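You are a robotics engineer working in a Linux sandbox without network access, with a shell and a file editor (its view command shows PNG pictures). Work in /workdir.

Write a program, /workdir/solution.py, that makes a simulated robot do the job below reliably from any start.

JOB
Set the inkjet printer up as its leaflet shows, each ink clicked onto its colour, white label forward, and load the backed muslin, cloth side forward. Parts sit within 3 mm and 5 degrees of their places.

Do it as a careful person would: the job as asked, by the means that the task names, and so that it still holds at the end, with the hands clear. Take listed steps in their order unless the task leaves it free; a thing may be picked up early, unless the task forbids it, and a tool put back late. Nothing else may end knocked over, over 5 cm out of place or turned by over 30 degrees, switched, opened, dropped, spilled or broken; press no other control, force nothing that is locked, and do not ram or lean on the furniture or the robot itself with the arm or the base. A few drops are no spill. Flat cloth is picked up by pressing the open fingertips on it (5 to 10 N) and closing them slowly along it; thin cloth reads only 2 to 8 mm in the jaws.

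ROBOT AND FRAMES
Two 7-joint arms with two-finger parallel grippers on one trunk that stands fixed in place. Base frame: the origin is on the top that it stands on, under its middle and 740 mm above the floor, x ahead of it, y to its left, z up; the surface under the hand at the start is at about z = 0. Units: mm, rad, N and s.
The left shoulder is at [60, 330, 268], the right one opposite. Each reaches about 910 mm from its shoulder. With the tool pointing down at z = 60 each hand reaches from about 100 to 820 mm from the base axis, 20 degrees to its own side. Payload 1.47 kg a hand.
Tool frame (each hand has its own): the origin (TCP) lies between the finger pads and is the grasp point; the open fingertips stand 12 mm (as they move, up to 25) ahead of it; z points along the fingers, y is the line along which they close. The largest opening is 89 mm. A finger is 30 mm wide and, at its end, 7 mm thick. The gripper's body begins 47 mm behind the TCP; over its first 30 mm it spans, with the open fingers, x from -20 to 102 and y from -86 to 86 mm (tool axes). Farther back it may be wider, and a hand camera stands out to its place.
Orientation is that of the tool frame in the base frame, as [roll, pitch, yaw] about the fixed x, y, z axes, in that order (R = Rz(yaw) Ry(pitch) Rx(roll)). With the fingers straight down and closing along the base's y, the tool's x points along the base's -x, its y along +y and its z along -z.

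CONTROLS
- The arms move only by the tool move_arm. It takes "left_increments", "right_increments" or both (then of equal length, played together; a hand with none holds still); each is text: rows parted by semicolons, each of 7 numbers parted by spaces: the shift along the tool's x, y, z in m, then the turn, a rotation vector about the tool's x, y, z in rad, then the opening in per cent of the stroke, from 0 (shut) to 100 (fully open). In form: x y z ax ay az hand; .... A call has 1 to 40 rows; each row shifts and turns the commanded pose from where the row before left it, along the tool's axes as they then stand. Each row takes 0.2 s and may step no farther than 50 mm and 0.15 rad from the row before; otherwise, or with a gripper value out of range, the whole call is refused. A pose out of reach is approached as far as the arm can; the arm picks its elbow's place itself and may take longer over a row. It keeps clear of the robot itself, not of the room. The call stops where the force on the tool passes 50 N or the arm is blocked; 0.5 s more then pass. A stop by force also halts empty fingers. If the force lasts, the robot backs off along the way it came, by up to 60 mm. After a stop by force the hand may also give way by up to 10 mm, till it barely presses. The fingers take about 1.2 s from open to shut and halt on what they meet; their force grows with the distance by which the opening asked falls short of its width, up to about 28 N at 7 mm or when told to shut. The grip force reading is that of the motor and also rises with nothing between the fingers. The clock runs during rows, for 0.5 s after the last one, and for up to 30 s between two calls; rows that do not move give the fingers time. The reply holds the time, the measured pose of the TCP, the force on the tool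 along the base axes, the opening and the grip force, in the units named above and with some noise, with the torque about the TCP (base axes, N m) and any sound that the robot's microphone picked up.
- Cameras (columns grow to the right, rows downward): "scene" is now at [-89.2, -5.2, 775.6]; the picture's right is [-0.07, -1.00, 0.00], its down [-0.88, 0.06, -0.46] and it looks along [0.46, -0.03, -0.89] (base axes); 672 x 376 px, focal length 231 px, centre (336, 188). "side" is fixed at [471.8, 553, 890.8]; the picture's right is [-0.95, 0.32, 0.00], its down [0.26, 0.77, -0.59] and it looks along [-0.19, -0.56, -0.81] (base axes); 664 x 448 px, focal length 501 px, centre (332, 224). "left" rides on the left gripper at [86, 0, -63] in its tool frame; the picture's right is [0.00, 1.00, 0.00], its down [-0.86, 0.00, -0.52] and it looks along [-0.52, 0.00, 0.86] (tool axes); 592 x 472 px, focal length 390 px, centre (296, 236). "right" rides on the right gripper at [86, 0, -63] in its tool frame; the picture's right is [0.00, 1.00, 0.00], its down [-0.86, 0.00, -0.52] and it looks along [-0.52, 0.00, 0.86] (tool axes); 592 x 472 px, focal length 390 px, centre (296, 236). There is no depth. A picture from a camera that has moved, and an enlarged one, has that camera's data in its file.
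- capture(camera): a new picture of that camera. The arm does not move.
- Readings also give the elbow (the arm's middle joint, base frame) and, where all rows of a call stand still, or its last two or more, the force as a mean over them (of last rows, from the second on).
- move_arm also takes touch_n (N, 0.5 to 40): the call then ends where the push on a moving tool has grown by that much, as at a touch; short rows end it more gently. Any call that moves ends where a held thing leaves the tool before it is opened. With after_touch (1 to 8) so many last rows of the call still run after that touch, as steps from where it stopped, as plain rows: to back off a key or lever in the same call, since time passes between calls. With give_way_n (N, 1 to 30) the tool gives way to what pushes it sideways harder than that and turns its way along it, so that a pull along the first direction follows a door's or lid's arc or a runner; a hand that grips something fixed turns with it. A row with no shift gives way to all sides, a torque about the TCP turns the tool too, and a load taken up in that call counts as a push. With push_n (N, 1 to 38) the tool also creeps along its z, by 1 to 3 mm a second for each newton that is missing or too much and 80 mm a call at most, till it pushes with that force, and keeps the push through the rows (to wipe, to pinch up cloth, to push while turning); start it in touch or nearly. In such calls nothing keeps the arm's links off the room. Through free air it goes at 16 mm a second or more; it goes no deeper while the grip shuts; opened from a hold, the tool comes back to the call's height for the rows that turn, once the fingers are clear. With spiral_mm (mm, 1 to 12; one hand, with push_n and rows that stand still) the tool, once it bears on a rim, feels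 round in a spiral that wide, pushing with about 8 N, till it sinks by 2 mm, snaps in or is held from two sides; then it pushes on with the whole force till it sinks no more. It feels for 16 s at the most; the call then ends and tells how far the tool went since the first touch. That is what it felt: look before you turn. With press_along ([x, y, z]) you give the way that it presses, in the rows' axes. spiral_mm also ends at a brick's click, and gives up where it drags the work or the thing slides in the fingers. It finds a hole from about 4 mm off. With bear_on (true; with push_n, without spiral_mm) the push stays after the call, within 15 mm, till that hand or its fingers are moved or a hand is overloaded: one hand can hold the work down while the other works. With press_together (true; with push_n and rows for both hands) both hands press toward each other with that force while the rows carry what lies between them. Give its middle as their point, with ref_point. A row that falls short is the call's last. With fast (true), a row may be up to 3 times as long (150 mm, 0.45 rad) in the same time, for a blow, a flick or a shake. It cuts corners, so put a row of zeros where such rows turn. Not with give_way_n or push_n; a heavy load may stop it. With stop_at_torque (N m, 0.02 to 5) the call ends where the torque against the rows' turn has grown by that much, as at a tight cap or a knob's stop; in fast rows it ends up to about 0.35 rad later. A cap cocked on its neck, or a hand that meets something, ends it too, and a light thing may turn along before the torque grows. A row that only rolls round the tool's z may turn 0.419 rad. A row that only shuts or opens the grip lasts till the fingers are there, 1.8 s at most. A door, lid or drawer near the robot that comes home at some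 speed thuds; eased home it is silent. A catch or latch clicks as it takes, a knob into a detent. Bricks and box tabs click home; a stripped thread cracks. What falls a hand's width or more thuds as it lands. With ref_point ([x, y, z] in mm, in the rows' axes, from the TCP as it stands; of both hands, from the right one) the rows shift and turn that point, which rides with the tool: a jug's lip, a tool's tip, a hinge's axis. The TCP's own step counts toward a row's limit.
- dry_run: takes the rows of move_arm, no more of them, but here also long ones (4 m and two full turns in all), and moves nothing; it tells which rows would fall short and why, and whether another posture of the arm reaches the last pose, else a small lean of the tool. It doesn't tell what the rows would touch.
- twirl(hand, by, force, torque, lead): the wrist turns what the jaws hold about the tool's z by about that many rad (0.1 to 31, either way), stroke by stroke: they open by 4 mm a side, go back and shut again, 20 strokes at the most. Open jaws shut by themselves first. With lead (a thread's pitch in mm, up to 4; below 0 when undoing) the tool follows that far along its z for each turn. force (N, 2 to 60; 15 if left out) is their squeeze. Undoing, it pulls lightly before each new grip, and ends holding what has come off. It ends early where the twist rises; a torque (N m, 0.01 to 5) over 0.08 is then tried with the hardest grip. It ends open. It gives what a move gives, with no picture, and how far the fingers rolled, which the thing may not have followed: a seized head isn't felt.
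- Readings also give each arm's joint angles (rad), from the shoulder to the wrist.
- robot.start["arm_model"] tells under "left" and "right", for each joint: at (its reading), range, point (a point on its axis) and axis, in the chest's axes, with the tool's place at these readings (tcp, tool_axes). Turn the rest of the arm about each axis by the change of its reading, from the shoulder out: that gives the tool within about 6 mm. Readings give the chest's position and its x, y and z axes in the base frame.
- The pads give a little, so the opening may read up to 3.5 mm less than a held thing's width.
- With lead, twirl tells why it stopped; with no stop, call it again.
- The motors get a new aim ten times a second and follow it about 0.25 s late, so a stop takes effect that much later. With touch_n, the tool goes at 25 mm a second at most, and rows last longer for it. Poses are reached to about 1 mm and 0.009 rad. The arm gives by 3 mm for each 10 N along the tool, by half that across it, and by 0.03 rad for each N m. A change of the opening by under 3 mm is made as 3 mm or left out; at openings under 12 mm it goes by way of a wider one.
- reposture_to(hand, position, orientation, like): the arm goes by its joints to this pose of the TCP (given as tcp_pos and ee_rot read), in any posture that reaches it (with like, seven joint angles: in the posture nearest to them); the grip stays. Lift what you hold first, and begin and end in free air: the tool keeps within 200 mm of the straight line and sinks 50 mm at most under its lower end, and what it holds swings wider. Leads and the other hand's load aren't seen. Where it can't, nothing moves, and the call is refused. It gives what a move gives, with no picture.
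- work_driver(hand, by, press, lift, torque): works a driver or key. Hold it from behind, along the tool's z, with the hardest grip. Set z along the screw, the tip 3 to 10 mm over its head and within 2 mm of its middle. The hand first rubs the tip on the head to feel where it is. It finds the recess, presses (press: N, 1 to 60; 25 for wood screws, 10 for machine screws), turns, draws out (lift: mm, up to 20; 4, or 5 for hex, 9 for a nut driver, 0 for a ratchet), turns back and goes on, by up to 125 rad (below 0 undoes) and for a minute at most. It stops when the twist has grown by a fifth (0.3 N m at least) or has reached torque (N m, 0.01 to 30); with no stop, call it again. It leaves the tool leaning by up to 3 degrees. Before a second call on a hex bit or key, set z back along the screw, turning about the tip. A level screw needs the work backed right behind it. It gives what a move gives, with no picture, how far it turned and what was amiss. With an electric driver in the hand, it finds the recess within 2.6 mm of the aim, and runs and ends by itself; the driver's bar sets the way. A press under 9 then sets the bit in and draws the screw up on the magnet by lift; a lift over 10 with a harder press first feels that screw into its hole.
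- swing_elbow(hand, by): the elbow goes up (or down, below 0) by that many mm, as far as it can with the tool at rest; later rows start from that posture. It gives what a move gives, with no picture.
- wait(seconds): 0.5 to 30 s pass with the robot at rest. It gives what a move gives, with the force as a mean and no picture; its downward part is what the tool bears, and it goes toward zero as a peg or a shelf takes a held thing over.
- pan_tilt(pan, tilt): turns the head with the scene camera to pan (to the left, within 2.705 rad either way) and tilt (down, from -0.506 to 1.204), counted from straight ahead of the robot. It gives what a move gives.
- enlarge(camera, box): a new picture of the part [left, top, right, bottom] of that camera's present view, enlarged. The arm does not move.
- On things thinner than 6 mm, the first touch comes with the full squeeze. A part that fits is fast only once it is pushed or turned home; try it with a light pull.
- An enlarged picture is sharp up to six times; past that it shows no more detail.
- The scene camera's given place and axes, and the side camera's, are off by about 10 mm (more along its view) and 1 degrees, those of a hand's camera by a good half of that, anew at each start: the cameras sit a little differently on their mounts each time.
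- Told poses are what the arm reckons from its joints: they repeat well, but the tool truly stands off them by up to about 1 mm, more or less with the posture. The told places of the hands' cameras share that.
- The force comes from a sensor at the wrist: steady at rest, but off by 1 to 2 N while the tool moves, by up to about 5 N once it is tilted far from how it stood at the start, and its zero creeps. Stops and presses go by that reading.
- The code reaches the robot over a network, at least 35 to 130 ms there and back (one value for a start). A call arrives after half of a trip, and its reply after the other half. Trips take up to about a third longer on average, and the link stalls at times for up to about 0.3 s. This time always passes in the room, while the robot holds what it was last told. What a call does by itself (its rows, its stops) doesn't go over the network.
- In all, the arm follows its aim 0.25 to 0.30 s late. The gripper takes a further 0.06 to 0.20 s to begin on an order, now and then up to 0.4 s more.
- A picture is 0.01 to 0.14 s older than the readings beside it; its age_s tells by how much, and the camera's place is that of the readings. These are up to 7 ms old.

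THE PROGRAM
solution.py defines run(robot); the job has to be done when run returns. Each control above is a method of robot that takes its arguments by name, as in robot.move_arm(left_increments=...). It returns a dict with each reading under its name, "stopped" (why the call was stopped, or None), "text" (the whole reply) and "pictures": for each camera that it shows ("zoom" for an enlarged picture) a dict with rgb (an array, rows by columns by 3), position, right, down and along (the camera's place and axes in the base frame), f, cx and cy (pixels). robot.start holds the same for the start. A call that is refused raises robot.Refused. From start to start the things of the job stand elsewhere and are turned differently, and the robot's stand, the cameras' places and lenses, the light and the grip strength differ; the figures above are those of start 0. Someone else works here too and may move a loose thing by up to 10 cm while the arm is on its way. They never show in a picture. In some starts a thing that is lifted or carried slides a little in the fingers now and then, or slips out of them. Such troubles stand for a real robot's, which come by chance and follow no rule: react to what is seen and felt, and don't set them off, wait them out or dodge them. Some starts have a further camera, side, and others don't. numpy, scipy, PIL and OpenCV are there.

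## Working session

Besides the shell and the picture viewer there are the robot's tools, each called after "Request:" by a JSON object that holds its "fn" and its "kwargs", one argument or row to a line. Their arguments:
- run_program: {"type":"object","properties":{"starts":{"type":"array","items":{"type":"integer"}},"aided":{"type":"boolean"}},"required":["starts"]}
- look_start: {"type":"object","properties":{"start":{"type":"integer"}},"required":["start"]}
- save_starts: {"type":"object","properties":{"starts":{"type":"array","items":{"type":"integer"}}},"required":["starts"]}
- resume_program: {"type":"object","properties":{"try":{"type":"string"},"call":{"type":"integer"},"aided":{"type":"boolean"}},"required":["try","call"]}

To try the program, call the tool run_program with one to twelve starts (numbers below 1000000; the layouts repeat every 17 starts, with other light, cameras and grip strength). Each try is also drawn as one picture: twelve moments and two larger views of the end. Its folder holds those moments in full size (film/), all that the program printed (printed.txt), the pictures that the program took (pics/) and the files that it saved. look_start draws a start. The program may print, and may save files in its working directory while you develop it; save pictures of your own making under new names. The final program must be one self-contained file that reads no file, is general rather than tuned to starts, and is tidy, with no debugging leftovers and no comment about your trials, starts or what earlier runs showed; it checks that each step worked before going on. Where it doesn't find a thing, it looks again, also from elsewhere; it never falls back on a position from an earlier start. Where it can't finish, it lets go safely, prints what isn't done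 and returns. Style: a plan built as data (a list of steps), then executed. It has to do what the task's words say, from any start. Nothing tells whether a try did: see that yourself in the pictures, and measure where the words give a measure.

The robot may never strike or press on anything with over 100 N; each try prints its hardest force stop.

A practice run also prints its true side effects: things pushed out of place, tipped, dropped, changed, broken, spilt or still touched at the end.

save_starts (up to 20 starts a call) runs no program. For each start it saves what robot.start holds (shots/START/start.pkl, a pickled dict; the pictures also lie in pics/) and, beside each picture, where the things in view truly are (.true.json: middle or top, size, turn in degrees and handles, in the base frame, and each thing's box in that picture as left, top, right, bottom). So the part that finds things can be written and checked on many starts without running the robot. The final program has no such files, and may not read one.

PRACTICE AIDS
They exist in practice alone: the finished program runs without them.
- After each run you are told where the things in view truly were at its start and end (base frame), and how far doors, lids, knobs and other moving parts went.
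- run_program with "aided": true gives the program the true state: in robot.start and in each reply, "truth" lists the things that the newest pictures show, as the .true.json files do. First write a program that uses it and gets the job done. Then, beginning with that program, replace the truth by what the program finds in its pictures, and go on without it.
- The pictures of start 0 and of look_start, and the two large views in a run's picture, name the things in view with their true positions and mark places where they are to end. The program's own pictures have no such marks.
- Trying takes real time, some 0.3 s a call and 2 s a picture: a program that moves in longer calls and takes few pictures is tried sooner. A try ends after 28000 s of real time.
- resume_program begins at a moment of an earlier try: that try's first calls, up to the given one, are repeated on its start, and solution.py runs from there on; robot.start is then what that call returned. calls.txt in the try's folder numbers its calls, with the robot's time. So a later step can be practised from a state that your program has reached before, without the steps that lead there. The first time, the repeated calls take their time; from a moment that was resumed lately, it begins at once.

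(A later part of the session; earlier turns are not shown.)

```bash
cd /workdir; ls; wc -l src/*; cat dev/opts.txt; cat dev/stub.py; ls runs | tail -30
```

```text
dev
pics
runs
shots
solution.py
src
start0
view
   140 src/p1_geometry.py
   136 src/p2_arm.py
   205 src/p3_shapes.py
   261 src/p4_vision.py
   251 src/p5_scene.py
   307 src/p6_hand.py
   215 src/p7_looking.py
   500 src/p8_job.py
  2015 total
dict(cpu=900,troubles=12,drops={
17:{'muslin sheet':.3},24:{'sheet support':.4},35:{'cover':.5},
37:{'print head':.5,'muslin sheet':.6},39:{'feed roller':.5,'sheet support':.7},47:{'waste pad':.8,'muslin sheet':.9},48:{'print head':.85,'sheet support':.15},
50:{'feed roller':.8,'cover':.2},51:{'print head':.2,'cover':.8},58:{'ink cartridge':.8,'muslin sheet':.12},52:{'feed roller':.2,'cover':.65},62:{'print head':.65,'sheet support':.95}})
import glob
for f in sorted(glob.glob('/workdir/src/p*.py'))+['/workdir/dev/debug.py']: exec(compile(open(f).read(),f,'exec'))
031_start28
031_start31
032_start28
033_start28
034_start17
034_start24
034_start35
034_start36
034_start38
034_start40
034_start42
034_start43
034_start44
034_start45
034_start46
034_start49
035_start17
036_start24
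037_start17
037_start24
037_start35
037_start37
037_start39
037_start47
037_start48
037_start50
037_start51
037_start52
037_start58
037_start62
```

```bash
cd /workdir; cat src/p1* src/p2*
```

```text
"""Set up the inkjet printer as its leaflet shows, and load the backed muslin.

Every thing is known by its shape alone. The hand cameras find the shapes, a planner picks grasps
and resting places that fit between them, and each step of PLAN is checked by touch and by sight.
Lengths are in mm; a pose is a 4 x 4 matrix in the base frame unless its name says otherwise.
"""
import contextlib
import itertools
import math
from dataclasses import dataclass, field, replace

import cv2
import numpy as np
from scipy.optimize import linear_sum_assignment
from scipy.spatial.transform import Rotation


class Trouble(Exception):
    """A move or a step did not go as planned."""


# ---------------------------------------------------------------- geometry

def shift(x=0.0, y=0.0, z=0.0):
    result = np.eye(4)
    result[:3, 3] = x, y, z
    return result


def twist(motion):
    """The pose given by a shift and a rotation vector."""
    result = shift(*motion[:3])
    result[:3, :3] = cv2.Rodrigues(np.array(motion[3:], float))[0]
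    return result


def untwist(pose):
    return np.r_[pose[:3, 3], Rotation.from_matrix(pose[:3, :3]).as_rotvec()]


def turn(axis, degrees):
    return twist(np.eye(6)[3 + 'xyz'.index(axis)] * math.radians(degrees))


def inverse(pose):
    return np.linalg.inv(pose)


def carry(pose, points):
    return np.asarray(points, float) @ pose[:3, :3].T + pose[:3, 3]


def apart(first, second):
    """The distance and the angle in degrees between two poses."""
    motion = untwist(inverse(first) @ second)
    return np.linalg.norm(motion[:3]), math.degrees(np.linalg.norm(motion[3:]))


def unit(vectors):
    return vectors / np.maximum(np.linalg.norm(vectors, axis=-1, keepdims=True), 1e-9)


def dot(first, second):
    return (first * second).sum(-1)


def separation(relative, first, second):
    """The widest gaps along the separating axes of pairs of boxes, given by their relative poses and half sizes."""
    r, t = relative[:, :3, :3], relative[:, :3, 3]
    size, i, j = np.abs(r), [1, 2, 0], [2, 0, 1]
    first_faces = np.abs(t) - first - dot(size, second[:, None])
    second_faces = np.abs((t[..., None] * r).sum(1)) - second - (size * first[..., None]).sum(1)
    crossed = (np.abs(t[:, j, None] * r[:, i] - t[:, i, None] * r[:, j])
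               - first[:, i, None] * size[:, j] - first[:, j, None] * size[:, i]
               - second[:, None, i] * size[:, :, j] - second[:, None, j] * size[:, :, i])
    crossed /= np.sqrt(np.maximum(1 - r ** 2, 0.01))
    crossed[size > 0.99] = -np.inf
    return np.c_[first_faces, second_faces, crossed.reshape(-1, 9)].max(1)


class Boxes:
    """A set of boxes, given by their frames and half sizes. Frames may have leading batch axes."""

    def __init__(self, frames, halves):
        self.frames, self.halves = frames, halves

    @classmethod
    def spanning(cls, *spans):
        """Boxes along the axes, each given as (x0, x1, y0, y1, z0, z1)."""
        spans = np.array(spans, float).reshape(-1, 3, 2)
        frames = np.tile(np.eye(4), (len(spans), 1, 1))
        frames[:, :3, 3] = spans.mean(2)
        return cls(frames, np.abs(spans[..., 1] - spans[..., 0]) / 2)

    def __add__(self, other):
        return Boxes(np.concatenate([self.frames, other.frames], -3), np.r_[self.halves, other.halves])

    def at(self, poses):
        return Boxes(poses[..., None, :, :] @ self.frames, self.halves)

    def grown(self, by):
        return Boxes(self.frames, self.halves + by)

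    def _bounds(self):
        frames = self.frames.reshape(-1, 4, 4)
        halves = np.broadcast_to(self.halves, self.frames.shape[:-2] + (3,)).reshape(-1, 3)
        return frames, halves, dot(np.abs(frames[:, :3, :3]), halves[:, None])

    def clearance(self, other, enough=40.0):
        """The least gap to the other boxes for each batch entry; below zero where they overlap."""
        (frames, halves, reach), (other_frames, other_halves, other_reach) = self._bounds(), other._bounds()
        places, other_places = frames[:, :3, 3], other_frames[:, :3, 3]
        gaps, other_low, other_high = np.full(len(frames), enough, float), other_places - other_reach, other_places + other_reach
        for first in range(0, len(frames), 1000):
            part = slice(first, first + 1000)
            low, high = places[part] - reach[part] - enough, places[part] + reach[part] + enough
            near = np.flatnonzero(((other_high > low.min(0)) & (other_low < high.max(0))).all(1))
            a, b = np.nonzero(((other_high[near] > low[:, None]) & (other_low[near] < high[:, None])).all(2))
            relative = inverse(frames[part])[a] @ other_frames[near[b]]
            np.minimum.at(gaps[part], a, separation(relative, halves[part][a], other_halves[near[b]]))
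        return gaps.reshape(self.frames.shape[:-2]).min(-1, initial=enough)

    def hide(self, points, eye):
        """Which of the points cannot be seen from the eye."""
        if not len(points):
            return np.zeros(0, bool)
        middle = points.mean(0)
        spread = np.linalg.norm(points - middle, axis=1).max()
        offsets, ray = self.frames[:, :3, 3] - middle, eye - middle
        nearest = np.clip(offsets @ ray / (ray @ ray), 0, 1)[:, None] * ray
        near = np.linalg.norm(offsets - nearest, axis=1) < spread + np.linalg.norm(self.halves, axis=1)
        frames, halves = self.frames[near], self.halves[near, None] - 0.25
        start = (points - frames[:, None, :3, 3]) @ frames[:, :3, :3]
        way = (eye - points) @ frames[:, :3, :3] + 1e-9
        first, second = (-halves - start) / way, (halves - start) / way
        enters, leaves = np.minimum(first, second).max(2), np.maximum(first, second).min(2)
        return ((enters < leaves) & (leaves > 0) & (enters < 1)).any(0)


NOTHING = Boxes.spanning()


# ---------------------------------------------------------------- arms

HANDS = ('right', 'left')
FULL_GAP = 88.8
DOWN = turn('y', 180)


def tip_reach(gap):
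    """How far the fingertips stand ahead of the tool's origin; they swing on 55 mm links."""
    return math.sqrt(55 ** 2 - (gap / 2 - 8.94) ** 2) - 30.04


def finger_boxes(gap):
    tip, half = tip_reach(gap), gap / 2
    return Boxes.spanning(*[span for s in (-1, 1) for span in (
        (-15, 15, s * half, s * (half + 7), tip - 40, tip),
        (-8, 8, s * (half + 7), s * (half + 13), tip - 40, tip - 10))])


def palm_boxes(gap):
    """The knuckles, the gripper's body and its camera."""
    tip, half = tip_reach(gap), gap / 2
    wide = max(55, min(half + 50, 86))
    knuckles = [(-10, 10, s * half, s * (half + out), tip - 55, tip - back) for s in (-1, 1) for out, back in ((17, 40), (28, 46))]
    return Boxes.spanning(*knuckles,
                          (-10, 10, -wide, wide, -75, tip - 55), (-28, 28, -54, 54, -80, -47),
                          (-39, 39, -54, 54, -150, -80), (-59, -39, -19, 19, -126, -84), (30, 112, -24, 24, -100, -58))


class Arm:
    """The kinematics of one arm, for many postures at once."""

    def __init__(self, start, hand):
        model, chest = start['arm_model'][hand], np.array(start['chest position'])
        self.known = np.array(model['at'])
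        self.low, self.high = np.array(model['range']).T + [[0.04], [-0.04]]
        self.points, self.axes = np.array(model['point']) + chest, unit(np.array(model['axis']))
        self.tool = shift(*(chest + model['tcp']))
        self.tool[:3, :3] = Rotation.from_matrix(np.array(model['tool_axes']).T).as_matrix()
        self.crosses = np.cross(np.eye(3), self.axes[:, None])
        self.foot = self.points[0] * [1, 1, 0]
        self.column = Boxes.spanning((-63, 63, -40, 40, 0, 300), (-40, 40, -63, 63, 0, 300), (-53, 53, -53, 53, 0, 300)
                                     ).at(shift(*self.foot))
        self.shoulder = self.column + Boxes(self.column.frames @ shift(z=125), self.column.halves * [1, 1, 0] + [18, 18, 105])
        self.links = [self._link(*link) for link in ((1, 1, 2, 65), (3, 3, 4, 58), (5, 5, 6, 42))]

    def _link(self, joint, begin, end, radius):
        along = self.points[end] - self.points[begin]
        frame = shift(*(self.points[begin] + along / 2))
        across = unit(np.cross(self.axes[joint], along))
        frame[:3, :3] = np.c_[across, np.cross(unit(along), across), unit(along)]
        return joint, frame, [radius, radius, np.linalg.norm(along) / 2 + 0.7 * radius]

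    def chain(self, joints):
        """How each link is displaced from the model's posture."""
        angles = (joints - self.known)[..., None, None]
        spins = np.eye(3) + np.sin(angles) * self.crosses + (1 - np.cos(angles)) * (self.crosses @ self.crosses)
        links = np.tile(np.eye(4), (len(joints), 7, 1, 1))
        links[..., :3, :3] = spins
        links[..., :3, 3] = self.points - dot(spins, self.points[:, None])
        for k in range(1, 7):
            links[:, k] = links[:, k - 1] @ links[:, k]
        return links

    def outward(self, joints):
        """By how many degrees a posture holds the tool away from the other arm's side."""
        x, y, _ = self.tool_poses(joints[None])[0, :3, 3] - self.foot
        return math.degrees(math.atan2(y * np.sign(self.foot[1]), x))

    def tool_poses(self, joints):
        return self.chain(joints)[:, 6] @ self.tool

    def link_boxes(self, joints, first=0):
        chain, links = self.chain(joints), self.links[first:]
        return Boxes(np.stack([chain[:, joint] @ frame for joint, frame, _ in links], 1),
                     np.array([halves for _, _, halves in links]))

    def _guess(self, goals):
        place = goals[:, :3, 3] - 247 * goals[:, :3, 2] - self.foot
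        joints = np.tile([0, -0.4, 0, 2.3, 0, 1.25, 0], (len(goals), 1))
        joints[:, 0] = self.axes[0, 2] * np.arctan2(place[:, 1], place[:, 0])
        relative = self.tool_poses(joints)[:, :3, :3].transpose(0, 2, 1) @ goals[:, :3, :3]
        roll = np.arctan2(relative[:, 1, 0] - relative[:, 0, 1], relative[:, 0, 0] + relative[:, 1, 1])
        joints[:, 6] = roll * np.sign(self.axes[6] @ self.tool[:3, 2])
        return joints

    def _follow(self, goals, joints, roll='limited'):
        """The postures for the tool poses that lie next to the given ones, and which were reached.

        The last joint is limited to its range, may go round freely, or is held.
        """
        joints = np.array(joints, float)
        low, high = self.low.copy(), self.high.copy()
        if roll == 'free':
            low[6], high[6] = -9, 9
        errors, busy = np.zeros(len(goals)), np.arange(len(goals))
        for step in range(30):
            if not len(busy):
                break
            chain = self.chain(joints[busy])
            tool, goal = chain[:, 6] @ self.tool, goals[busy]
            axes = dot(chain[..., :3, :3], self.axes[:, None])
            pivots = dot(chain[..., :3, :3], self.points[:, None]) + chain[..., :3, 3]
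            jacobian = np.concatenate([np.cross(axes, tool[:, None, :3, 3] - pivots) / 300, axes], 2)
            jacobian[:, 6] *= roll != 'held'
            error = np.c_[(goal - tool)[:, :3, 3] / 300, np.cross(tool[:, :3, :3], goal[:, :3, :3], axis=1).sum(2) / 2]
            errors[busy] = np.abs(goal - tool)[:, :3].max(1).dot([1, 1, 1, 1 / 300])
            pull = joints[busy] * [0, 0, -0.5, 0, 0, 0, 0] * (step < 12 and roll != 'held')
            rest = error - (jacobian * pull[..., None]).sum(1)
            normal = jacobian.transpose(0, 2, 1) @ jacobian + 1e-3 * np.eye(6)
            change = pull + (jacobian @ np.linalg.solve(normal, rest[..., None]))[..., 0]
            largest = np.abs(change).max(1)
            joints[busy] = np.clip(joints[busy] + change / np.maximum(1, largest / 0.4)[:, None], low, high)
            busy = busy[largest > 3e-4]
        joints[:, 6] = (joints[:, 6] + math.pi) % (2 * math.pi) - math.pi
        return joints, errors < 4e-3

    def solve(self, goals, near=None):
        """Elbow-up postures for the tool poses, and which were reached. The elbow swings to spare the last joint."""
        if near is None:
            joints, reached = self._follow(goals, self._guess(goals), 'free')
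        else:
            joints, reached = self._follow(goals, near)
        limit = self.high[6] - 0.05
        over = np.abs(joints[:, 6]) > limit
        joints[:, 6] = np.clip(joints[:, 6], -limit, limit)
        joints[over], reached[over] = self._follow(goals[over], joints[over], 'held')
        return joints, reached

    def strain(self, joints):
        """How awkward the postures are: near a limit, twisted, leaning far back, or with a joint stretched straight."""
        slack = np.minimum(joints - self.low, self.high - joints)
        return (4 * np.maximum(0, 0.3 - slack).sum(1) + 0.5 * np.abs(joints[:, 2]) + 0.2 * np.abs(joints[:, 4])
                + 3 * np.maximum(0, 0.5 - joints[:, 5]) + 2 * np.maximum(0, 0.6 - joints[:, 3]) + 4 * np.maximum(0, -1.25 - joints[:, 1]))
```

```bash
cd /workdir; cat src/p3*
```

```text
# ---------------------------------------------------------------- shapes

def frame_lines(x0, x1, y0, y1, z, inset=0.0):
    """The four sides of a level rectangle, each stopping short of the corners by the inset."""
    return [((x0 + inset, y, z), (x1 - inset, y, z)) for y in (y0, y1)] + \
           [((x, y0 + inset, z), (x, y1 - inset, z)) for x in (x0, x1)]


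def box_lines(x0, x1, y0, y1, z0, z1):
    return frame_lines(x0, x1, y0, y1, z0) + frame_lines(x0, x1, y0, y1, z1) + \
        [((x, y, z0), (x, y, z1)) for x in (x0, x1) for y in (y0, y1)]


def walls(inner, outer, z0, z1):
    """The four boxes between two level rectangles, each given as (x0, x1, y0, y1)."""
    return [(outer[0], inner[0], *outer[2:], z0, z1), (inner[1], outer[1], *outer[2:], z0, z1),
            (*outer[:2], outer[2], inner[2], z0, z1), (*outer[:2], inner[3], outer[3], z0, z1)]


def centred(x, y, half_x, half_y):
    return x - half_x, x + half_x, y - half_y, y + half_y


def patch(x0, x1, y0, y1, z0, z1):
    """Sample points spread over a flat piece of surface."""
    axes = [np.linspace(a, b, 1 if a == b else 4) for a, b in ((x0, x1), (y0, y1), (z0, z1))]
    return np.array(list(itertools.product(*axes)))


@dataclass(eq=False)
class Grip:
    """The tool's pose in a thing's axes, and how wide the thing is there."""
    pose: np.ndarray
    width: float

    def opening(self, margin):
        return max(self.width + margin, 14)


def pinch(tip, across, width, leans=(0,)):
    """The grips with the fingertips at a point, closing along an axis and leaning about it."""
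    frame = shift(*tip) @ {'x': turn('z', 90), 'y': np.eye(4), 'z': turn('x', 90)}[across]
    return [Grip(frame @ turn('y', 180 + lean) @ turn('z', flip) @ shift(z=-tip_reach(width)), width)
            for lean in leans for flip in (0, 180)]


def box_grips(halves, axes, depths=(8,)):
    """Grips on a box from all round, with the fingertips so far past its middle but short of its far sides."""
    grips = []
    for depth, across, lean in itertools.product(depths, axes, range(0, 360, 15)):
        side, _, ahead = pinch((0, 0, 0), across, 0, [lean])[0].pose[:3, :3].T.round(6)
        tip = np.sign(ahead) * np.minimum(depth * np.abs(ahead), np.array(halves) - 2.5 - 15 * np.abs(side))
        grips += pinch(tip, across, 2 * halves['xyz'.index(across)], [lean])
    return grips


@dataclass(eq=False)
class Shape:
    """A kind of thing, in its own axes.

    spans are the boxes that it fills, and lines and rods the edges that a camera sees of it. It can lie
    in any of the rests. Its outline is alike in all the ways; each of the marks tells those apart by two
    patches and the colour weights in which the first exceeds the second. It is put in its place with one
    of the seating grips, and may be stood on any of its sides with those or the other grips. Edges are
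    sampled at the spacing, and none counts for more than say samples. A fit is doubted below the sure score.
    """
    spans: list
    lines: list
    rods: list = ()
    rests: list = (np.eye(4),)
    ways: list = (np.eye(4),)
    marks: list = ()
    seating_grips: list = ()
    other_grips: list = ()
    sides: list = (np.eye(4),)
    leans: list = ()
    period: int = 180
    spacing: float = 3.0
    say: int = 1000
    sure: float = 0.65
    outline_depth: float = 13.0
    on_tray: tuple = ()
    mistakes: list = (np.eye(4),)

    def __post_init__(self):
        self.solid, self.grips = Boxes.spanning(*self.spans), [*self.seating_grips, *self.other_grips]
        self.corners = np.array([corner for span in self.spans
                                 for corner in itertools.product(span[0:2], span[2:4], span[4:6])], float)
        self.radius = np.linalg.norm(self.corners, axis=1).max()

    def height(self, pose):
        """How far above its lowest point the thing's origin is."""
        return -(self.corners @ pose[2, :3]).min()

    def edges(self, eye):
        """Points along the edges as seen from the eye, their directions and the line that each lies on."""
        lines = list(self.lines)
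        facing = unit(eye * [0, 1, 1])
        across = np.cross([1, 0, 0], facing)
        for x0, x1, radius, ends in self.rods:
            lines += [((x0, 0, 0) + s * radius * across, (x1, 0, 0) + s * radius * across) for s in (-1, 1)]
            arc = radius * np.array([math.cos(a) * facing + math.sin(a) * across for a in (-0.9, -0.3, 0.3, 0.9)])
            lines += [((x, 0, 0) + a, (x, 0, 0) + b) for x in ends for a, b in zip(arc, arc[1:])]
        begin, end = np.array(lines, float).transpose(1, 0, 2)
        counts = np.maximum(1, np.round(np.linalg.norm(end - begin, axis=1) / self.spacing)).astype(int)
        owner = np.repeat(np.arange(len(lines)), counts)
        share = np.concatenate([(np.arange(n) + 1) / (n + 1) for n in counts])[:, None]
        return begin[owner] + share * (end - begin)[owner], unit(end - begin)[owner], owner


EITHER_END = (np.eye(4), turn('z', 180))
ALL_SIDES = [turn('y', angle) for angle in (0, 90, -90, 180)] + [turn('x', 90), turn('x', -90)]
BRIGHTER, WARMER, GREENER = np.array([1, 1, 1]) / 3, np.array([1, 0, -1]), np.array([-1, 2, -1])
SLOTS = (-45, -27, -9, 9, 27, 45)
CAVITY, RECESS = (-109.7, 109.7, -81.8, 47.6), (-114, 114, -86, 52)
CARRIAGE, SOCKET = centred(-35, -36, 59.2, 28.3), centred(72, -36, 21.7, 26.7)
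SHEET_SLOT, SUPPORT_SLOT = centred(0, 64, 56.4, 4.1), centred(0, 84, 47.7, 4.4)
BEARING = ((15.2, 2.3, 74), (22, 5, 62), (28.8, 2.3, 74))
TRAY_FLOOR = 6

PRINTER = Shape(
    spans=walls(RECESS, (-145, 145, -97.5, 55), 0, 95) + walls(CAVITY, RECESS, 0, 91) + [(*CAVITY, 0, 34)]
    + walls(SHEET_SLOT, (-145, 145, 54, 75), 0, 95) + [(*SHEET_SLOT, 0, 50)]
    + walls(SUPPORT_SLOT, (-145, 145, 74, 97.5), 0, 95) + [(*SUPPORT_SLOT, 0, 68)]
    + walls(centred(-35, -36, 56, 25), CARRIAGE, 34, 49) + walls(centred(72, -36, 18.5, 23.5), SOCKET, 34, 54)
    + [(*centred(x, y, 3.1, half), 34, top) for x in (-82, 82) for y, half, top in BEARING] + [(-110, 110, -6, 0, 42, 48)],
    lines=frame_lines(-145, 145, -97.5, 97.5, 95, 18) + frame_lines(*RECESS, 95) + frame_lines(*CAVITY, 91)
    + frame_lines(*SHEET_SLOT, 95) + frame_lines(*SUPPORT_SLOT, 95)
    + frame_lines(*CARRIAGE, 49) + frame_lines(*SOCKET, 54),
    period=360, spacing=6,
    mistakes=[shift(y=y) @ turn('z', 180) for y in (0, -34)] + [shift(x, y) for x, y in ((-4, 0), (4, 0), (0, -4), (0, 4))])

TRAY = Shape(
    spans=[(-125, 125, -140, 140, 0, TRAY_FLOOR)] + walls((-121, 121, -136, 136), (-125, 125, -140, 140), 0, 8.5),
    lines=frame_lines(-125.3, 125.3, -140.3, 140.3, 8.5) + frame_lines(-125.3, 125.3, -140.3, 140.3, 0)
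    + frame_lines(-120.7, 120.7, -135.7, 135.7, 8.5),
    spacing=12, outline_depth=3,
    mistakes=[mistake for s in (-1, 1) for mistake in (shift(5 * s), shift(y=5 * s), turn('z', 2 * s))])

ROLLER = Shape(
    spans=[(-106, 106, -2.8, 2.8, -2.8, 2.8), (-102, -94, -8, 8, -8, 8)]
    + [(x - 12, x + 12, -6.3, 6.3, -6.3, 6.3) for x in (-42, 0, 42)],
    lines=[],
    rods=[(x - 12, x + 12, 9, (x - 12, x + 12)) for x in (-42, 0, 42)]
    + [(-92, -56, 4, ()), (-28, -14, 4, ()), (14, 28, 4, ()), (56, 106, 4, (106,)), (-102, -94, 11.5, (-102, -94))],
    ways=EITHER_END, marks=[(patch(-100, -96, -3, 3, 9, 9), patch(96, 100, -1, 1, 3, 3), WARMER)],
    seating_grips=pinch((0, 0, -6.5), 'y', 17.6),
    other_grips=[grip for x in (-42, 0, 42) for grip in pinch((x, 0, -1.5), 'y', 17.6, (-20, 20))],
    period=360, sure=0.6, outline_depth=16, on_tray=(0, 105, 22),
    mistakes=[shift(x) @ end for x in (0, -42, 42) for end in EITHER_END])

PAD = Shape(
    spans=[(-18, 18, -23, 23, -22, 22)],
    lines=box_lines(-17.85, 17.85, -22.85, 22.85, -22, 21.9)
    + [((-12, y + side, 22.2), (12, y + side, 22.2)) for y in range(-14, 15, 7) for side in (-2.05, 2.05)],
    rests=[np.eye(4), turn('y', 90)],
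    ways=[turn('x', angle) for angle in range(0, 360, 90)],
    marks=[(patch(-9, 9, -14, 7, 22.3, 22.3), patch(-9, 9, -10.5, 10.5, 22.3, 22.3), BRIGHTER)],
    seating_grips=pinch((0, 0, 4), 'x', 36) + pinch((0, 0, 4), 'y', 46) + pinch((0, 0, 7), 'x', 36, (-15, 15)),
    other_grips=box_grips((18, 23, 22), 'xyz', (8, -2)), sides=ALL_SIDES)

HEAD = Shape(
    spans=walls((-53.5, 53.5, -22.5, 22.5), (-55.5, 55.5, -24.5, 24.5), -11, 10.5)
    + [(-55.5, 55.5, -24.5, 24.5, -11, -6)] + [(x + 7.5, x + 10.5, -22, 22, -11, 6.6) for x in SLOTS[:-1]],
    lines=box_lines(-55.5, 55.5, -24.5, 24.5, -11, 10.5)
    + [((x + side, -20, 6.6), (x + side, 20, 6.6)) for x in SLOTS[:-1] for side in (7.5, 10.5)],
    ways=EITHER_END,
    marks=[(patch(x - 3, x + 3, -14, 0, -5.5, -5.5), patch(-x - 3, -x + 3, -14, 0, -5.5, -5.5), WARMER) for x in SLOTS[3:]],
    seating_grips=[grip for x in (0, -18, 18) for grip in pinch((x, 0, 2.8), 'y', 49)],
    other_grips=box_grips((55.5, 24.5, 10.5), 'yz'), sides=ALL_SIDES,
    mistakes=[shift(x) for x in (0, -18, 18)])

LABEL, BESIDE_LABEL = patch(-3.5, 3.5, -14, -8.5, 20.3, 20.3), patch(-3.5, 3.5, -3, 3, 20.3, 20.3)
CARTRIDGE = Shape(
    spans=[(-7, 7, -21, 21, -20, 20)],
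    lines=box_lines(-7, 7, -21, 21, -20, 20),
    rests=[np.eye(4), turn('y', 90)],
    ways=[turn('x', angle) @ end for angle in range(0, 360, 90) for end in EITHER_END],
    marks=[(LABEL, BESIDE_LABEL, BRIGHTER)],
    seating_grips=pinch((0, 0, 12), 'x', 14),
    other_grips=box_grips((7, 21, 20), 'xyz'), sides=ALL_SIDES, sure=0.5)
LABELLED_CARTRIDGE = replace(CARTRIDGE, lines=frame_lines(-5.5, 5.5, -19, -5.9, 20.3) + [
    (begin, end) for begin, end in box_lines(-7, 7, -20.87, 20.87, -19.87, 19.87) if end[1] > 0 or begin[2] < 0])

COVER = Shape(
    spans=[(-113.7, 113.7, -68.6, 68.6, -9.5, -6.5), (-28, 28, -7, 7, -7, 8.7)],
    lines=frame_lines(-113.7, 113.7, -68.6, 68.6, -7) + frame_lines(-28, 28, -6, 6, 8.5, 3),
    seating_grips=pinch((0, 0, -3.5), 'y', 14) + pinch((0, 0, -1), 'y', 14, (-12, 12)) + pinch((0, 0, 1), 'y', 14, (-20, 20)),
    spacing=5, sure=0.72, outline_depth=17, on_tray=(0, -58, 15.5), mistakes=[shift(x, y) for x in (0, -6, 6) for y in (0, -6, 6)])

SUPPORT = Shape(
    spans=[(-60, 60, -1.8, 1.8, -22.5, 52.5), (-45, 45, -1.8, 1.8, -52.5, -22.5)],
    lines=[((s * x0, y, z0), (s * x1, y, z1)) for y in (-1.8, 1.8) for s in (-1, 1) for x0, z0, x1, z1 in (
        (0, 52.5, 46, 52.5), (60, -22, 60, 38))],
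    rests=(), sides=(), seating_grips=pinch((0, 0, 34), 'y', 3.6) + pinch((42, 0, 36), 'y', 3.6, (30, 45)) + pinch((-42, 0, 36), 'y', 3.6, (-30, -45)),
    spacing=4, on_tray=(0, 105, 58.5))

SHEET = Shape(
    spans=[(-52.5, 52.5, -0.65, 0.65, -74, 74)],
    lines=[((-52.5, 0, 74), (52.5, 0, 74))] + [((x, 0, -44), (x, 0, 74)) for x in (-52.5, 52.5)],
    ways=EITHER_END, marks=[(patch(-40, 40, -1, -1, 45, 66), patch(-40, 40, 1, 1, 45, 66), 5 * GREENER)],
    leans=[shift(z=-74) @ turn('x', angle) @ shift(z=74) for angle in (0, -2, 2, -4, 4)], rests=(), sides=(), seating_grips=pinch((0, 0, 57), 'y', 1.3),
    spacing=5, on_tray=(0, 55, 80))
```

```bash
cd /workdir; cat src/p4*
```

```text
# ---------------------------------------------------------------- pictures

LEVEL, TIPPED = (8, 8, 3, 0.003, 0.003, 0.15), (8, 8, 6, 0.15, 0.15, 0.15)


def camera_frame(data):
    result = shift(*data['position'])
    result[:3, :3] = Rotation.from_matrix(np.array([data['right'], data['down'], data['along']]).T).as_matrix()
    return result


def sample(image, where):
    where = np.asarray(where, np.float32)
    return cv2.remap(image, where[..., 0], where[..., 1], cv2.INTER_LINEAR, borderMode=cv2.BORDER_REPLICATE)


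@dataclass
class Camera:
    """Where a camera is said to sit on its tool, and how far it truly sits from there."""
    seat: np.ndarray
    offset: np.ndarray = field(default_factory=lambda: np.eye(4))


class Picture:
    def __init__(self, data, camera, screens):
        self.camera, self.screens, self.told = camera, screens, camera_frame(data)
        self.focal, self.middle = data['f'], np.array([data['cx'], data['cy']]) - 0.5
        self.rgb = cv2.GaussianBlur(np.asarray(data['rgb'], np.float32), (0, 0), 0.7)
        self.size = np.array(self.rgb.shape[1::-1])

    @property
    def frame(self):
        return self.told @ self.camera.offset

    @property
    def eye(self):
        return self.frame[:3, 3]

    def project(self, points):
        local = carry(inverse(self.frame), points)
        return self.focal * local[..., :2] / np.maximum(local[..., 2:], 1) + self.middle

    def sees(self, points, solids=NOTHING):
        pixels = self.project(points)
        seen = ((pixels > 4) & (pixels < self.size - 5)).all(1)
        seen[seen] = ~(solids + self.screens).hide(points[seen], self.eye)
        return seen

    def colours(self, points):
        return sample(self.rgb, self.project(points)[None])[0]

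    def plan_view(self, grid, height, solids=NOTHING):
        """The picture as a map of a level plane, and where that map is valid."""
        points = np.dstack([grid, np.full(grid.shape[:2], height)])
        coarse = points[::6, ::6]
        valid = self.sees(coarse.reshape(-1, 3), solids).reshape(coarse.shape[:2]).astype(np.uint8)
        valid = cv2.erode(valid.repeat(6, 0).repeat(6, 1), np.ones((5, 5), np.uint8))
        return sample(self.rgb, self.project(points)), valid[:len(grid), :grid.shape[1]].astype(np.float32)

    def find_edges(self, points, directions, reach):
        """Search across model edges for picture edges: where they are, their normals and their contrast."""
        pixels = self.project(points)
        along = unit(self.project(points + directions) - pixels)
        normals = along[:, ::-1] * [1, -1]
        steps = np.arange(-reach - 1.5, reach + 1.51, 0.5)
        lines = pixels[:, None] + normals[:, None] * steps[:, None]
        profile = sum(sample(self.rgb, lines + k * along[:, None]) for k in (-2, -1, 0, 1, 2)) / 5
        slope = np.linalg.norm(profile[:, 2:] - profile[:, :-2], axis=2)
        before, here, after = slope[:, :-2], slope[:, 1:-1], slope[:, 2:]
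        contrast = here / (1.5 + 0.02 * profile[:, 2:-2].mean(2))
        merit = np.where((here > before) & (here >= after), np.sqrt(np.minimum(contrast, 9)), 0)
        merit *= np.exp(-(steps[2:-2] / (0.9 * reach)) ** 2)
        best = np.arange(len(points)), merit.argmax(1)
        before, here, after = before[best], here[best], after[best]
        offset = steps[2:-2][best[1]] + np.clip((before - after) / np.minimum(before - 2 * here + after, -1e-6), -1, 1) / 4
        return pixels + normals * offset[:, None], normals, contrast[best] * (merit[best] > 0)


def visible_edges(shape, pose, picture, solids):
    points, directions, owner = shape.edges(carry(inverse(pose), picture.eye))
    seen = picture.sees(carry(pose, points), solids + shape.solid.at(pose))
    seen &= np.abs(dot(unit(carry(inverse(pose), picture.eye) - points), directions)) < 0.95
    return points[seen], directions[seen], owner[seen]


def match_edges(shape, pose, picture, solids, reach):
    points, directions, owner = visible_edges(shape, pose, picture, solids)
    if len(points) < 6:
        return None
    scale = picture.focal / np.linalg.norm(picture.eye - pose[:3, 3])
    shares = np.minimum(1, shape.say / np.bincount(owner)[owner])
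    return (points, shares, *picture.find_edges(carry(pose, points), directions @ pose[:3, :3].T, max(reach * scale, 1.5)))


def fit(shape, pose, pictures, solids, spread=LEVEL, axes=None, reaches=(5, 3, 1.5, 1), camera=None, glimpses=None):
    """Move a shape, by about the spread along and about the axes, until its edges lie on the pictures' edges.

    With a camera given, the way that it sits on its tool is found along with the pose. The edges are
    then matched where each picture by itself showed the thing: at its glimpse, a pose in camera axes.
    """
    pivot = shift(*pose[:3, 3])
    if axes is not None:
        pivot[:3, :3] = axes[:3, :3]
    local = inverse(pivot) @ pose
    spreads = np.r_[spread, (15, 15, 15, 0.02, 0.02, 0.02) if camera else np.full(6, 1e-9)]
    state = np.r_[np.zeros(6), untwist(camera.offset) if camera else np.zeros(6)]
    for reach in reaches:
        matches = [match_edges(shape, picture.frame @ glimpses[k], picture, solids, 1) if glimpses else
                   match_edges(shape, pose, picture, solids, reach) for k, picture in enumerate(pictures)]
        matches = [(picture, *match) for picture, match in zip(pictures, matches) if match]
        for _ in range(3 if matches else 0):
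            normal, pull = np.diag(spreads ** -2.0), state * spreads ** -2.0
            for picture, points, shares, found, normals, contrast in matches:
                world, frame = carry(pose, points), picture.frame
                ahead = carry(inverse(frame), world)
                miss = dot(picture.project(world) - found, normals)
                slope = np.c_[normals, -dot(normals, ahead[:, :2]) / ahead[:, 2]] * picture.focal / ahead[:, 2:]
                push = slope @ frame[:3, :3].T
                rows = np.c_[push @ pivot[:3, :3], np.cross(world - pose[:3, 3], push) @ pivot[:3, :3],
                             -slope, -np.cross(ahead, slope)]
                tolerance = np.maximum(0.25 * reach * picture.focal / ahead[:, 2], 0.5)
                weight = 0.5 * shares * (contrast > 0.8) * np.minimum(contrast / 3, 1) / (1 + (miss / tolerance) ** 2)
                normal += rows.T @ (rows * weight[:, None])
                pull += rows.T @ (miss * weight)
            state -= np.linalg.solve(normal * np.outer(spreads, spreads), pull * spreads) * spreads
            pose = pivot @ twist(state[:6]) @ local
            if camera:
                camera.offset = twist(state[6:])
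    return pose


def agreement(shape, pose, pictures, solids, slack=0.6):
    """The share of the shape's visible edges that the pictures show within the slack, from 0 to 1."""
    votes, total = 0, 12
    for picture in pictures:
        match = match_edges(shape, pose, picture, solids, 2 * slack)
        if match:
            points, shares, found, normals, contrast = match
            allowed = max(slack * picture.focal / np.linalg.norm(picture.eye - pose[:3, 3]), 0.9)
            miss = dot(picture.project(carry(pose, points)) - found, normals)
            votes += (shares * np.clip(contrast - 0.6, 0, 1) / (1 + (miss / allowed) ** 4)).sum()
            total += shares.sum()
    return votes / total


def typical(values):
    """The median of the values that are known, or NaN."""
    known = [value for value in values if not np.isnan(value).any()]
    return np.median(known, 0) if known else math.nan


def shown_part(points, pose, eye, solids):
    """The points of a patch that an eye has a fair view of; none where that is the smaller part."""
    normal, points = pose[:3, np.ptp(points, axis=0).argmin()], carry(pose, points)
    seen = ~solids.hide(points, eye)
    return points[seen & (seen.mean() > 0.45) & (abs(unit(eye - points[0]) @ normal) > 0.25)]


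def patch_colours(points, pose, pictures, solids):
    """The logarithm of a patch's colour in each picture, NaN where it does not show."""
    result = np.full((len(pictures), 3), math.nan)
    for k, picture in enumerate(pictures):
        shown = shown_part(points, pose, picture.eye, solids)
        shown = shown[picture.sees(shown)]
        if len(shown) > 4:
            result[k] = np.log(np.median(picture.colours(shown), 0) + 8)
    return result


def mark_strength(shape, pose, pictures, solids):
    """How plainly the shape's marks show where this pose has them, NaN where they are out of sight."""
    strengths, solids = [], solids + shape.solid.at(pose)
    for *patches, weights in shape.marks:
        first, second = (patch_colours(points, pose, pictures, solids) @ weights for points in patches)
        strengths.append(typical(first - second))
        if math.isnan(strengths[-1]) and not weights.sum():
            strengths[-1] = typical(first) - typical(second)
    return typical(strengths)


class EdgeMap:
    """The edges that the pictures agree on at each height over an area, for finding outlines in it."""
    BINS = 12

    def __init__(self, pictures, area, cell, solids=NOTHING):
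        self.pictures, self.cell, self.solids, self.layers = pictures, cell, solids, {}
        self.grid = np.dstack(np.meshgrid(np.arange(*area[:2], cell), np.arange(*area[2:], cell)))

    def layer(self, height):
        if height not in self.layers:
            total, views = np.zeros((self.BINS,) + self.grid.shape[:2], np.float32), 0.15
            for picture in self.pictures:
                image, valid = picture.plan_view(self.grid, height, self.solids)
                if valid.any():
                    image = cv2.GaussianBlur(np.log(image + 30), (0, 0), 0.7)
                    gx, gy = cv2.Sobel(image, -1, 1, 0, scale=1 / 8), cv2.Sobel(image, -1, 0, 1, scale=1 / 8)
                    xx, yy, xy = (cv2.GaussianBlur(dot(a, b), (0, 0), 0.8) for a, b in ((gx, gx), (gy, gy), (gx, gy)))
                    power = xx + yy + np.float32(0.035 ** 2)
                    for k in range(self.BINS):
                        angle = 2 * math.pi * k / self.BINS
                        total[k] += valid * np.maximum(((yy - xx) * math.cos(angle) - 2 * xy * math.sin(angle)) / power, 0) ** 2
                    views = views + valid
            self.layers[height] = total / views
        return self.layers[height]

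    def search(self, shape, rest, height, count):
        """Where the shape's outline from above, with its origin at that height, matches best: scores and poses."""
        above = carry(inverse(rest), [0, 0, 1e5])
        points, directions, owner = shape.edges(above)
        shown = ~shape.solid.hide(points, above)
        points, directions = carry(rest, points), carry(rest, directions)
        shown &= (np.abs(directions[:, 2]) < 0.5) & (points[:, 2] > points[:, 2].max() - shape.outline_depth)
        shown &= np.arange(len(points)) % max(1, shown.sum() // 45) == 0
        points, directions, owner = points[shown], directions[shown], owner[shown]
        reach = np.linalg.norm(points[:, :2], axis=1).max()
        pad, (rows, columns) = int(reach / self.cell) + 2, self.grid.shape[:2]
        levels = [int(6 * round((height + z) / 6)) for z in points[:, 2]]
        maps = {z: np.pad(self.layer(z), ((0, 0), (pad, pad), (pad, pad))) for z in set(levels)}
        best, best_yaw = np.zeros((2, rows, columns), np.float32)
        for yaw in np.arange(0, shape.period, math.degrees(2 * self.cell / reach)):
            cells = np.round(carry(turn('z', yaw), points)[:, :2] / self.cell).astype(int) + pad
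            bins = np.round((np.degrees(np.arctan2(directions[:, 1], directions[:, 0])) + yaw) * self.BINS / 180)
            score = np.zeros_like(best)
            for line in np.unique(owner):
                members = np.flatnonzero(owner == line)
                score += np.sqrt(len(members) * sum(
                    maps[levels[k]][int(bins[k]) % self.BINS, cells[k, 1]:, cells[k, 0]:][:rows, :columns] for k in members))
            best_yaw[score > best] = yaw
            best = np.maximum(best, score)
        peaks = np.argwhere((best == cv2.dilate(best, np.ones((7, 7), np.uint8))) & (best > 0.3 * len(points)))
        peaks = peaks[np.argsort(-best[tuple(peaks.T)])[:count]]
        return [(best[r, c] / len(points), shift(*self.grid[r, c], height) @ turn('z', best_yaw[r, c]) @ rest) for r, c in peaks]


def glimpse_printer(picture, area):
    """Where one picture shows the printer, without trusting the camera's place: how well, and the pose."""
    edges, found = EdgeMap([picture], area, 4.0), [(0.0, None)]
    for height, flip in itertools.product((-12, 0, 12), (0, 180)):
        for _, guess in edges.search(PRINTER, np.eye(4), height, 1):
            pose = fit(PRINTER, guess @ turn('z', flip), [picture], NOTHING, (15, 15, 15, 0.03, 0.03, 0.1),
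                       reaches=(7, 4, 2.5, 1.5, 1))
            shown = len(visible_edges(PRINTER, pose, picture, NOTHING)[0])
            found.append((agreement(PRINTER, pose, [picture], NOTHING) * min(1, shown / 330), pose))
    return max(found, key=lambda pair: pair[0])


def upright(pose, height):
    return shift(*pose[:2, 3], height) @ turn('z', math.degrees(math.atan2(pose[1, 0], pose[0, 0])))


def calibrate(pictures, area):
    """Find how a camera sits on its tool from its pictures of the printer; give the printer's pose."""
    sightings = [(picture, *glimpse_printer(picture, area)) for picture in pictures]
    sightings = sorted((s for s in sightings if s[1] > 0.6), key=lambda s: -s[1])
    sightings = [s for s in sightings if apart(s[2], sightings[0][2])[1] < 10]
    if len(sightings) < 3:
        return None
    return fit(PRINTER, upright(sightings[0][2], 0), [s[0] for s in sightings], NOTHING, (30, 30, 1e-3, 1e-4, 1e-4, 0.1),
               reaches=(100, 20, 8, 4), camera=pictures[0].camera, glimpses=[inverse(s[0].frame) @ s[2] for s in sightings])
```

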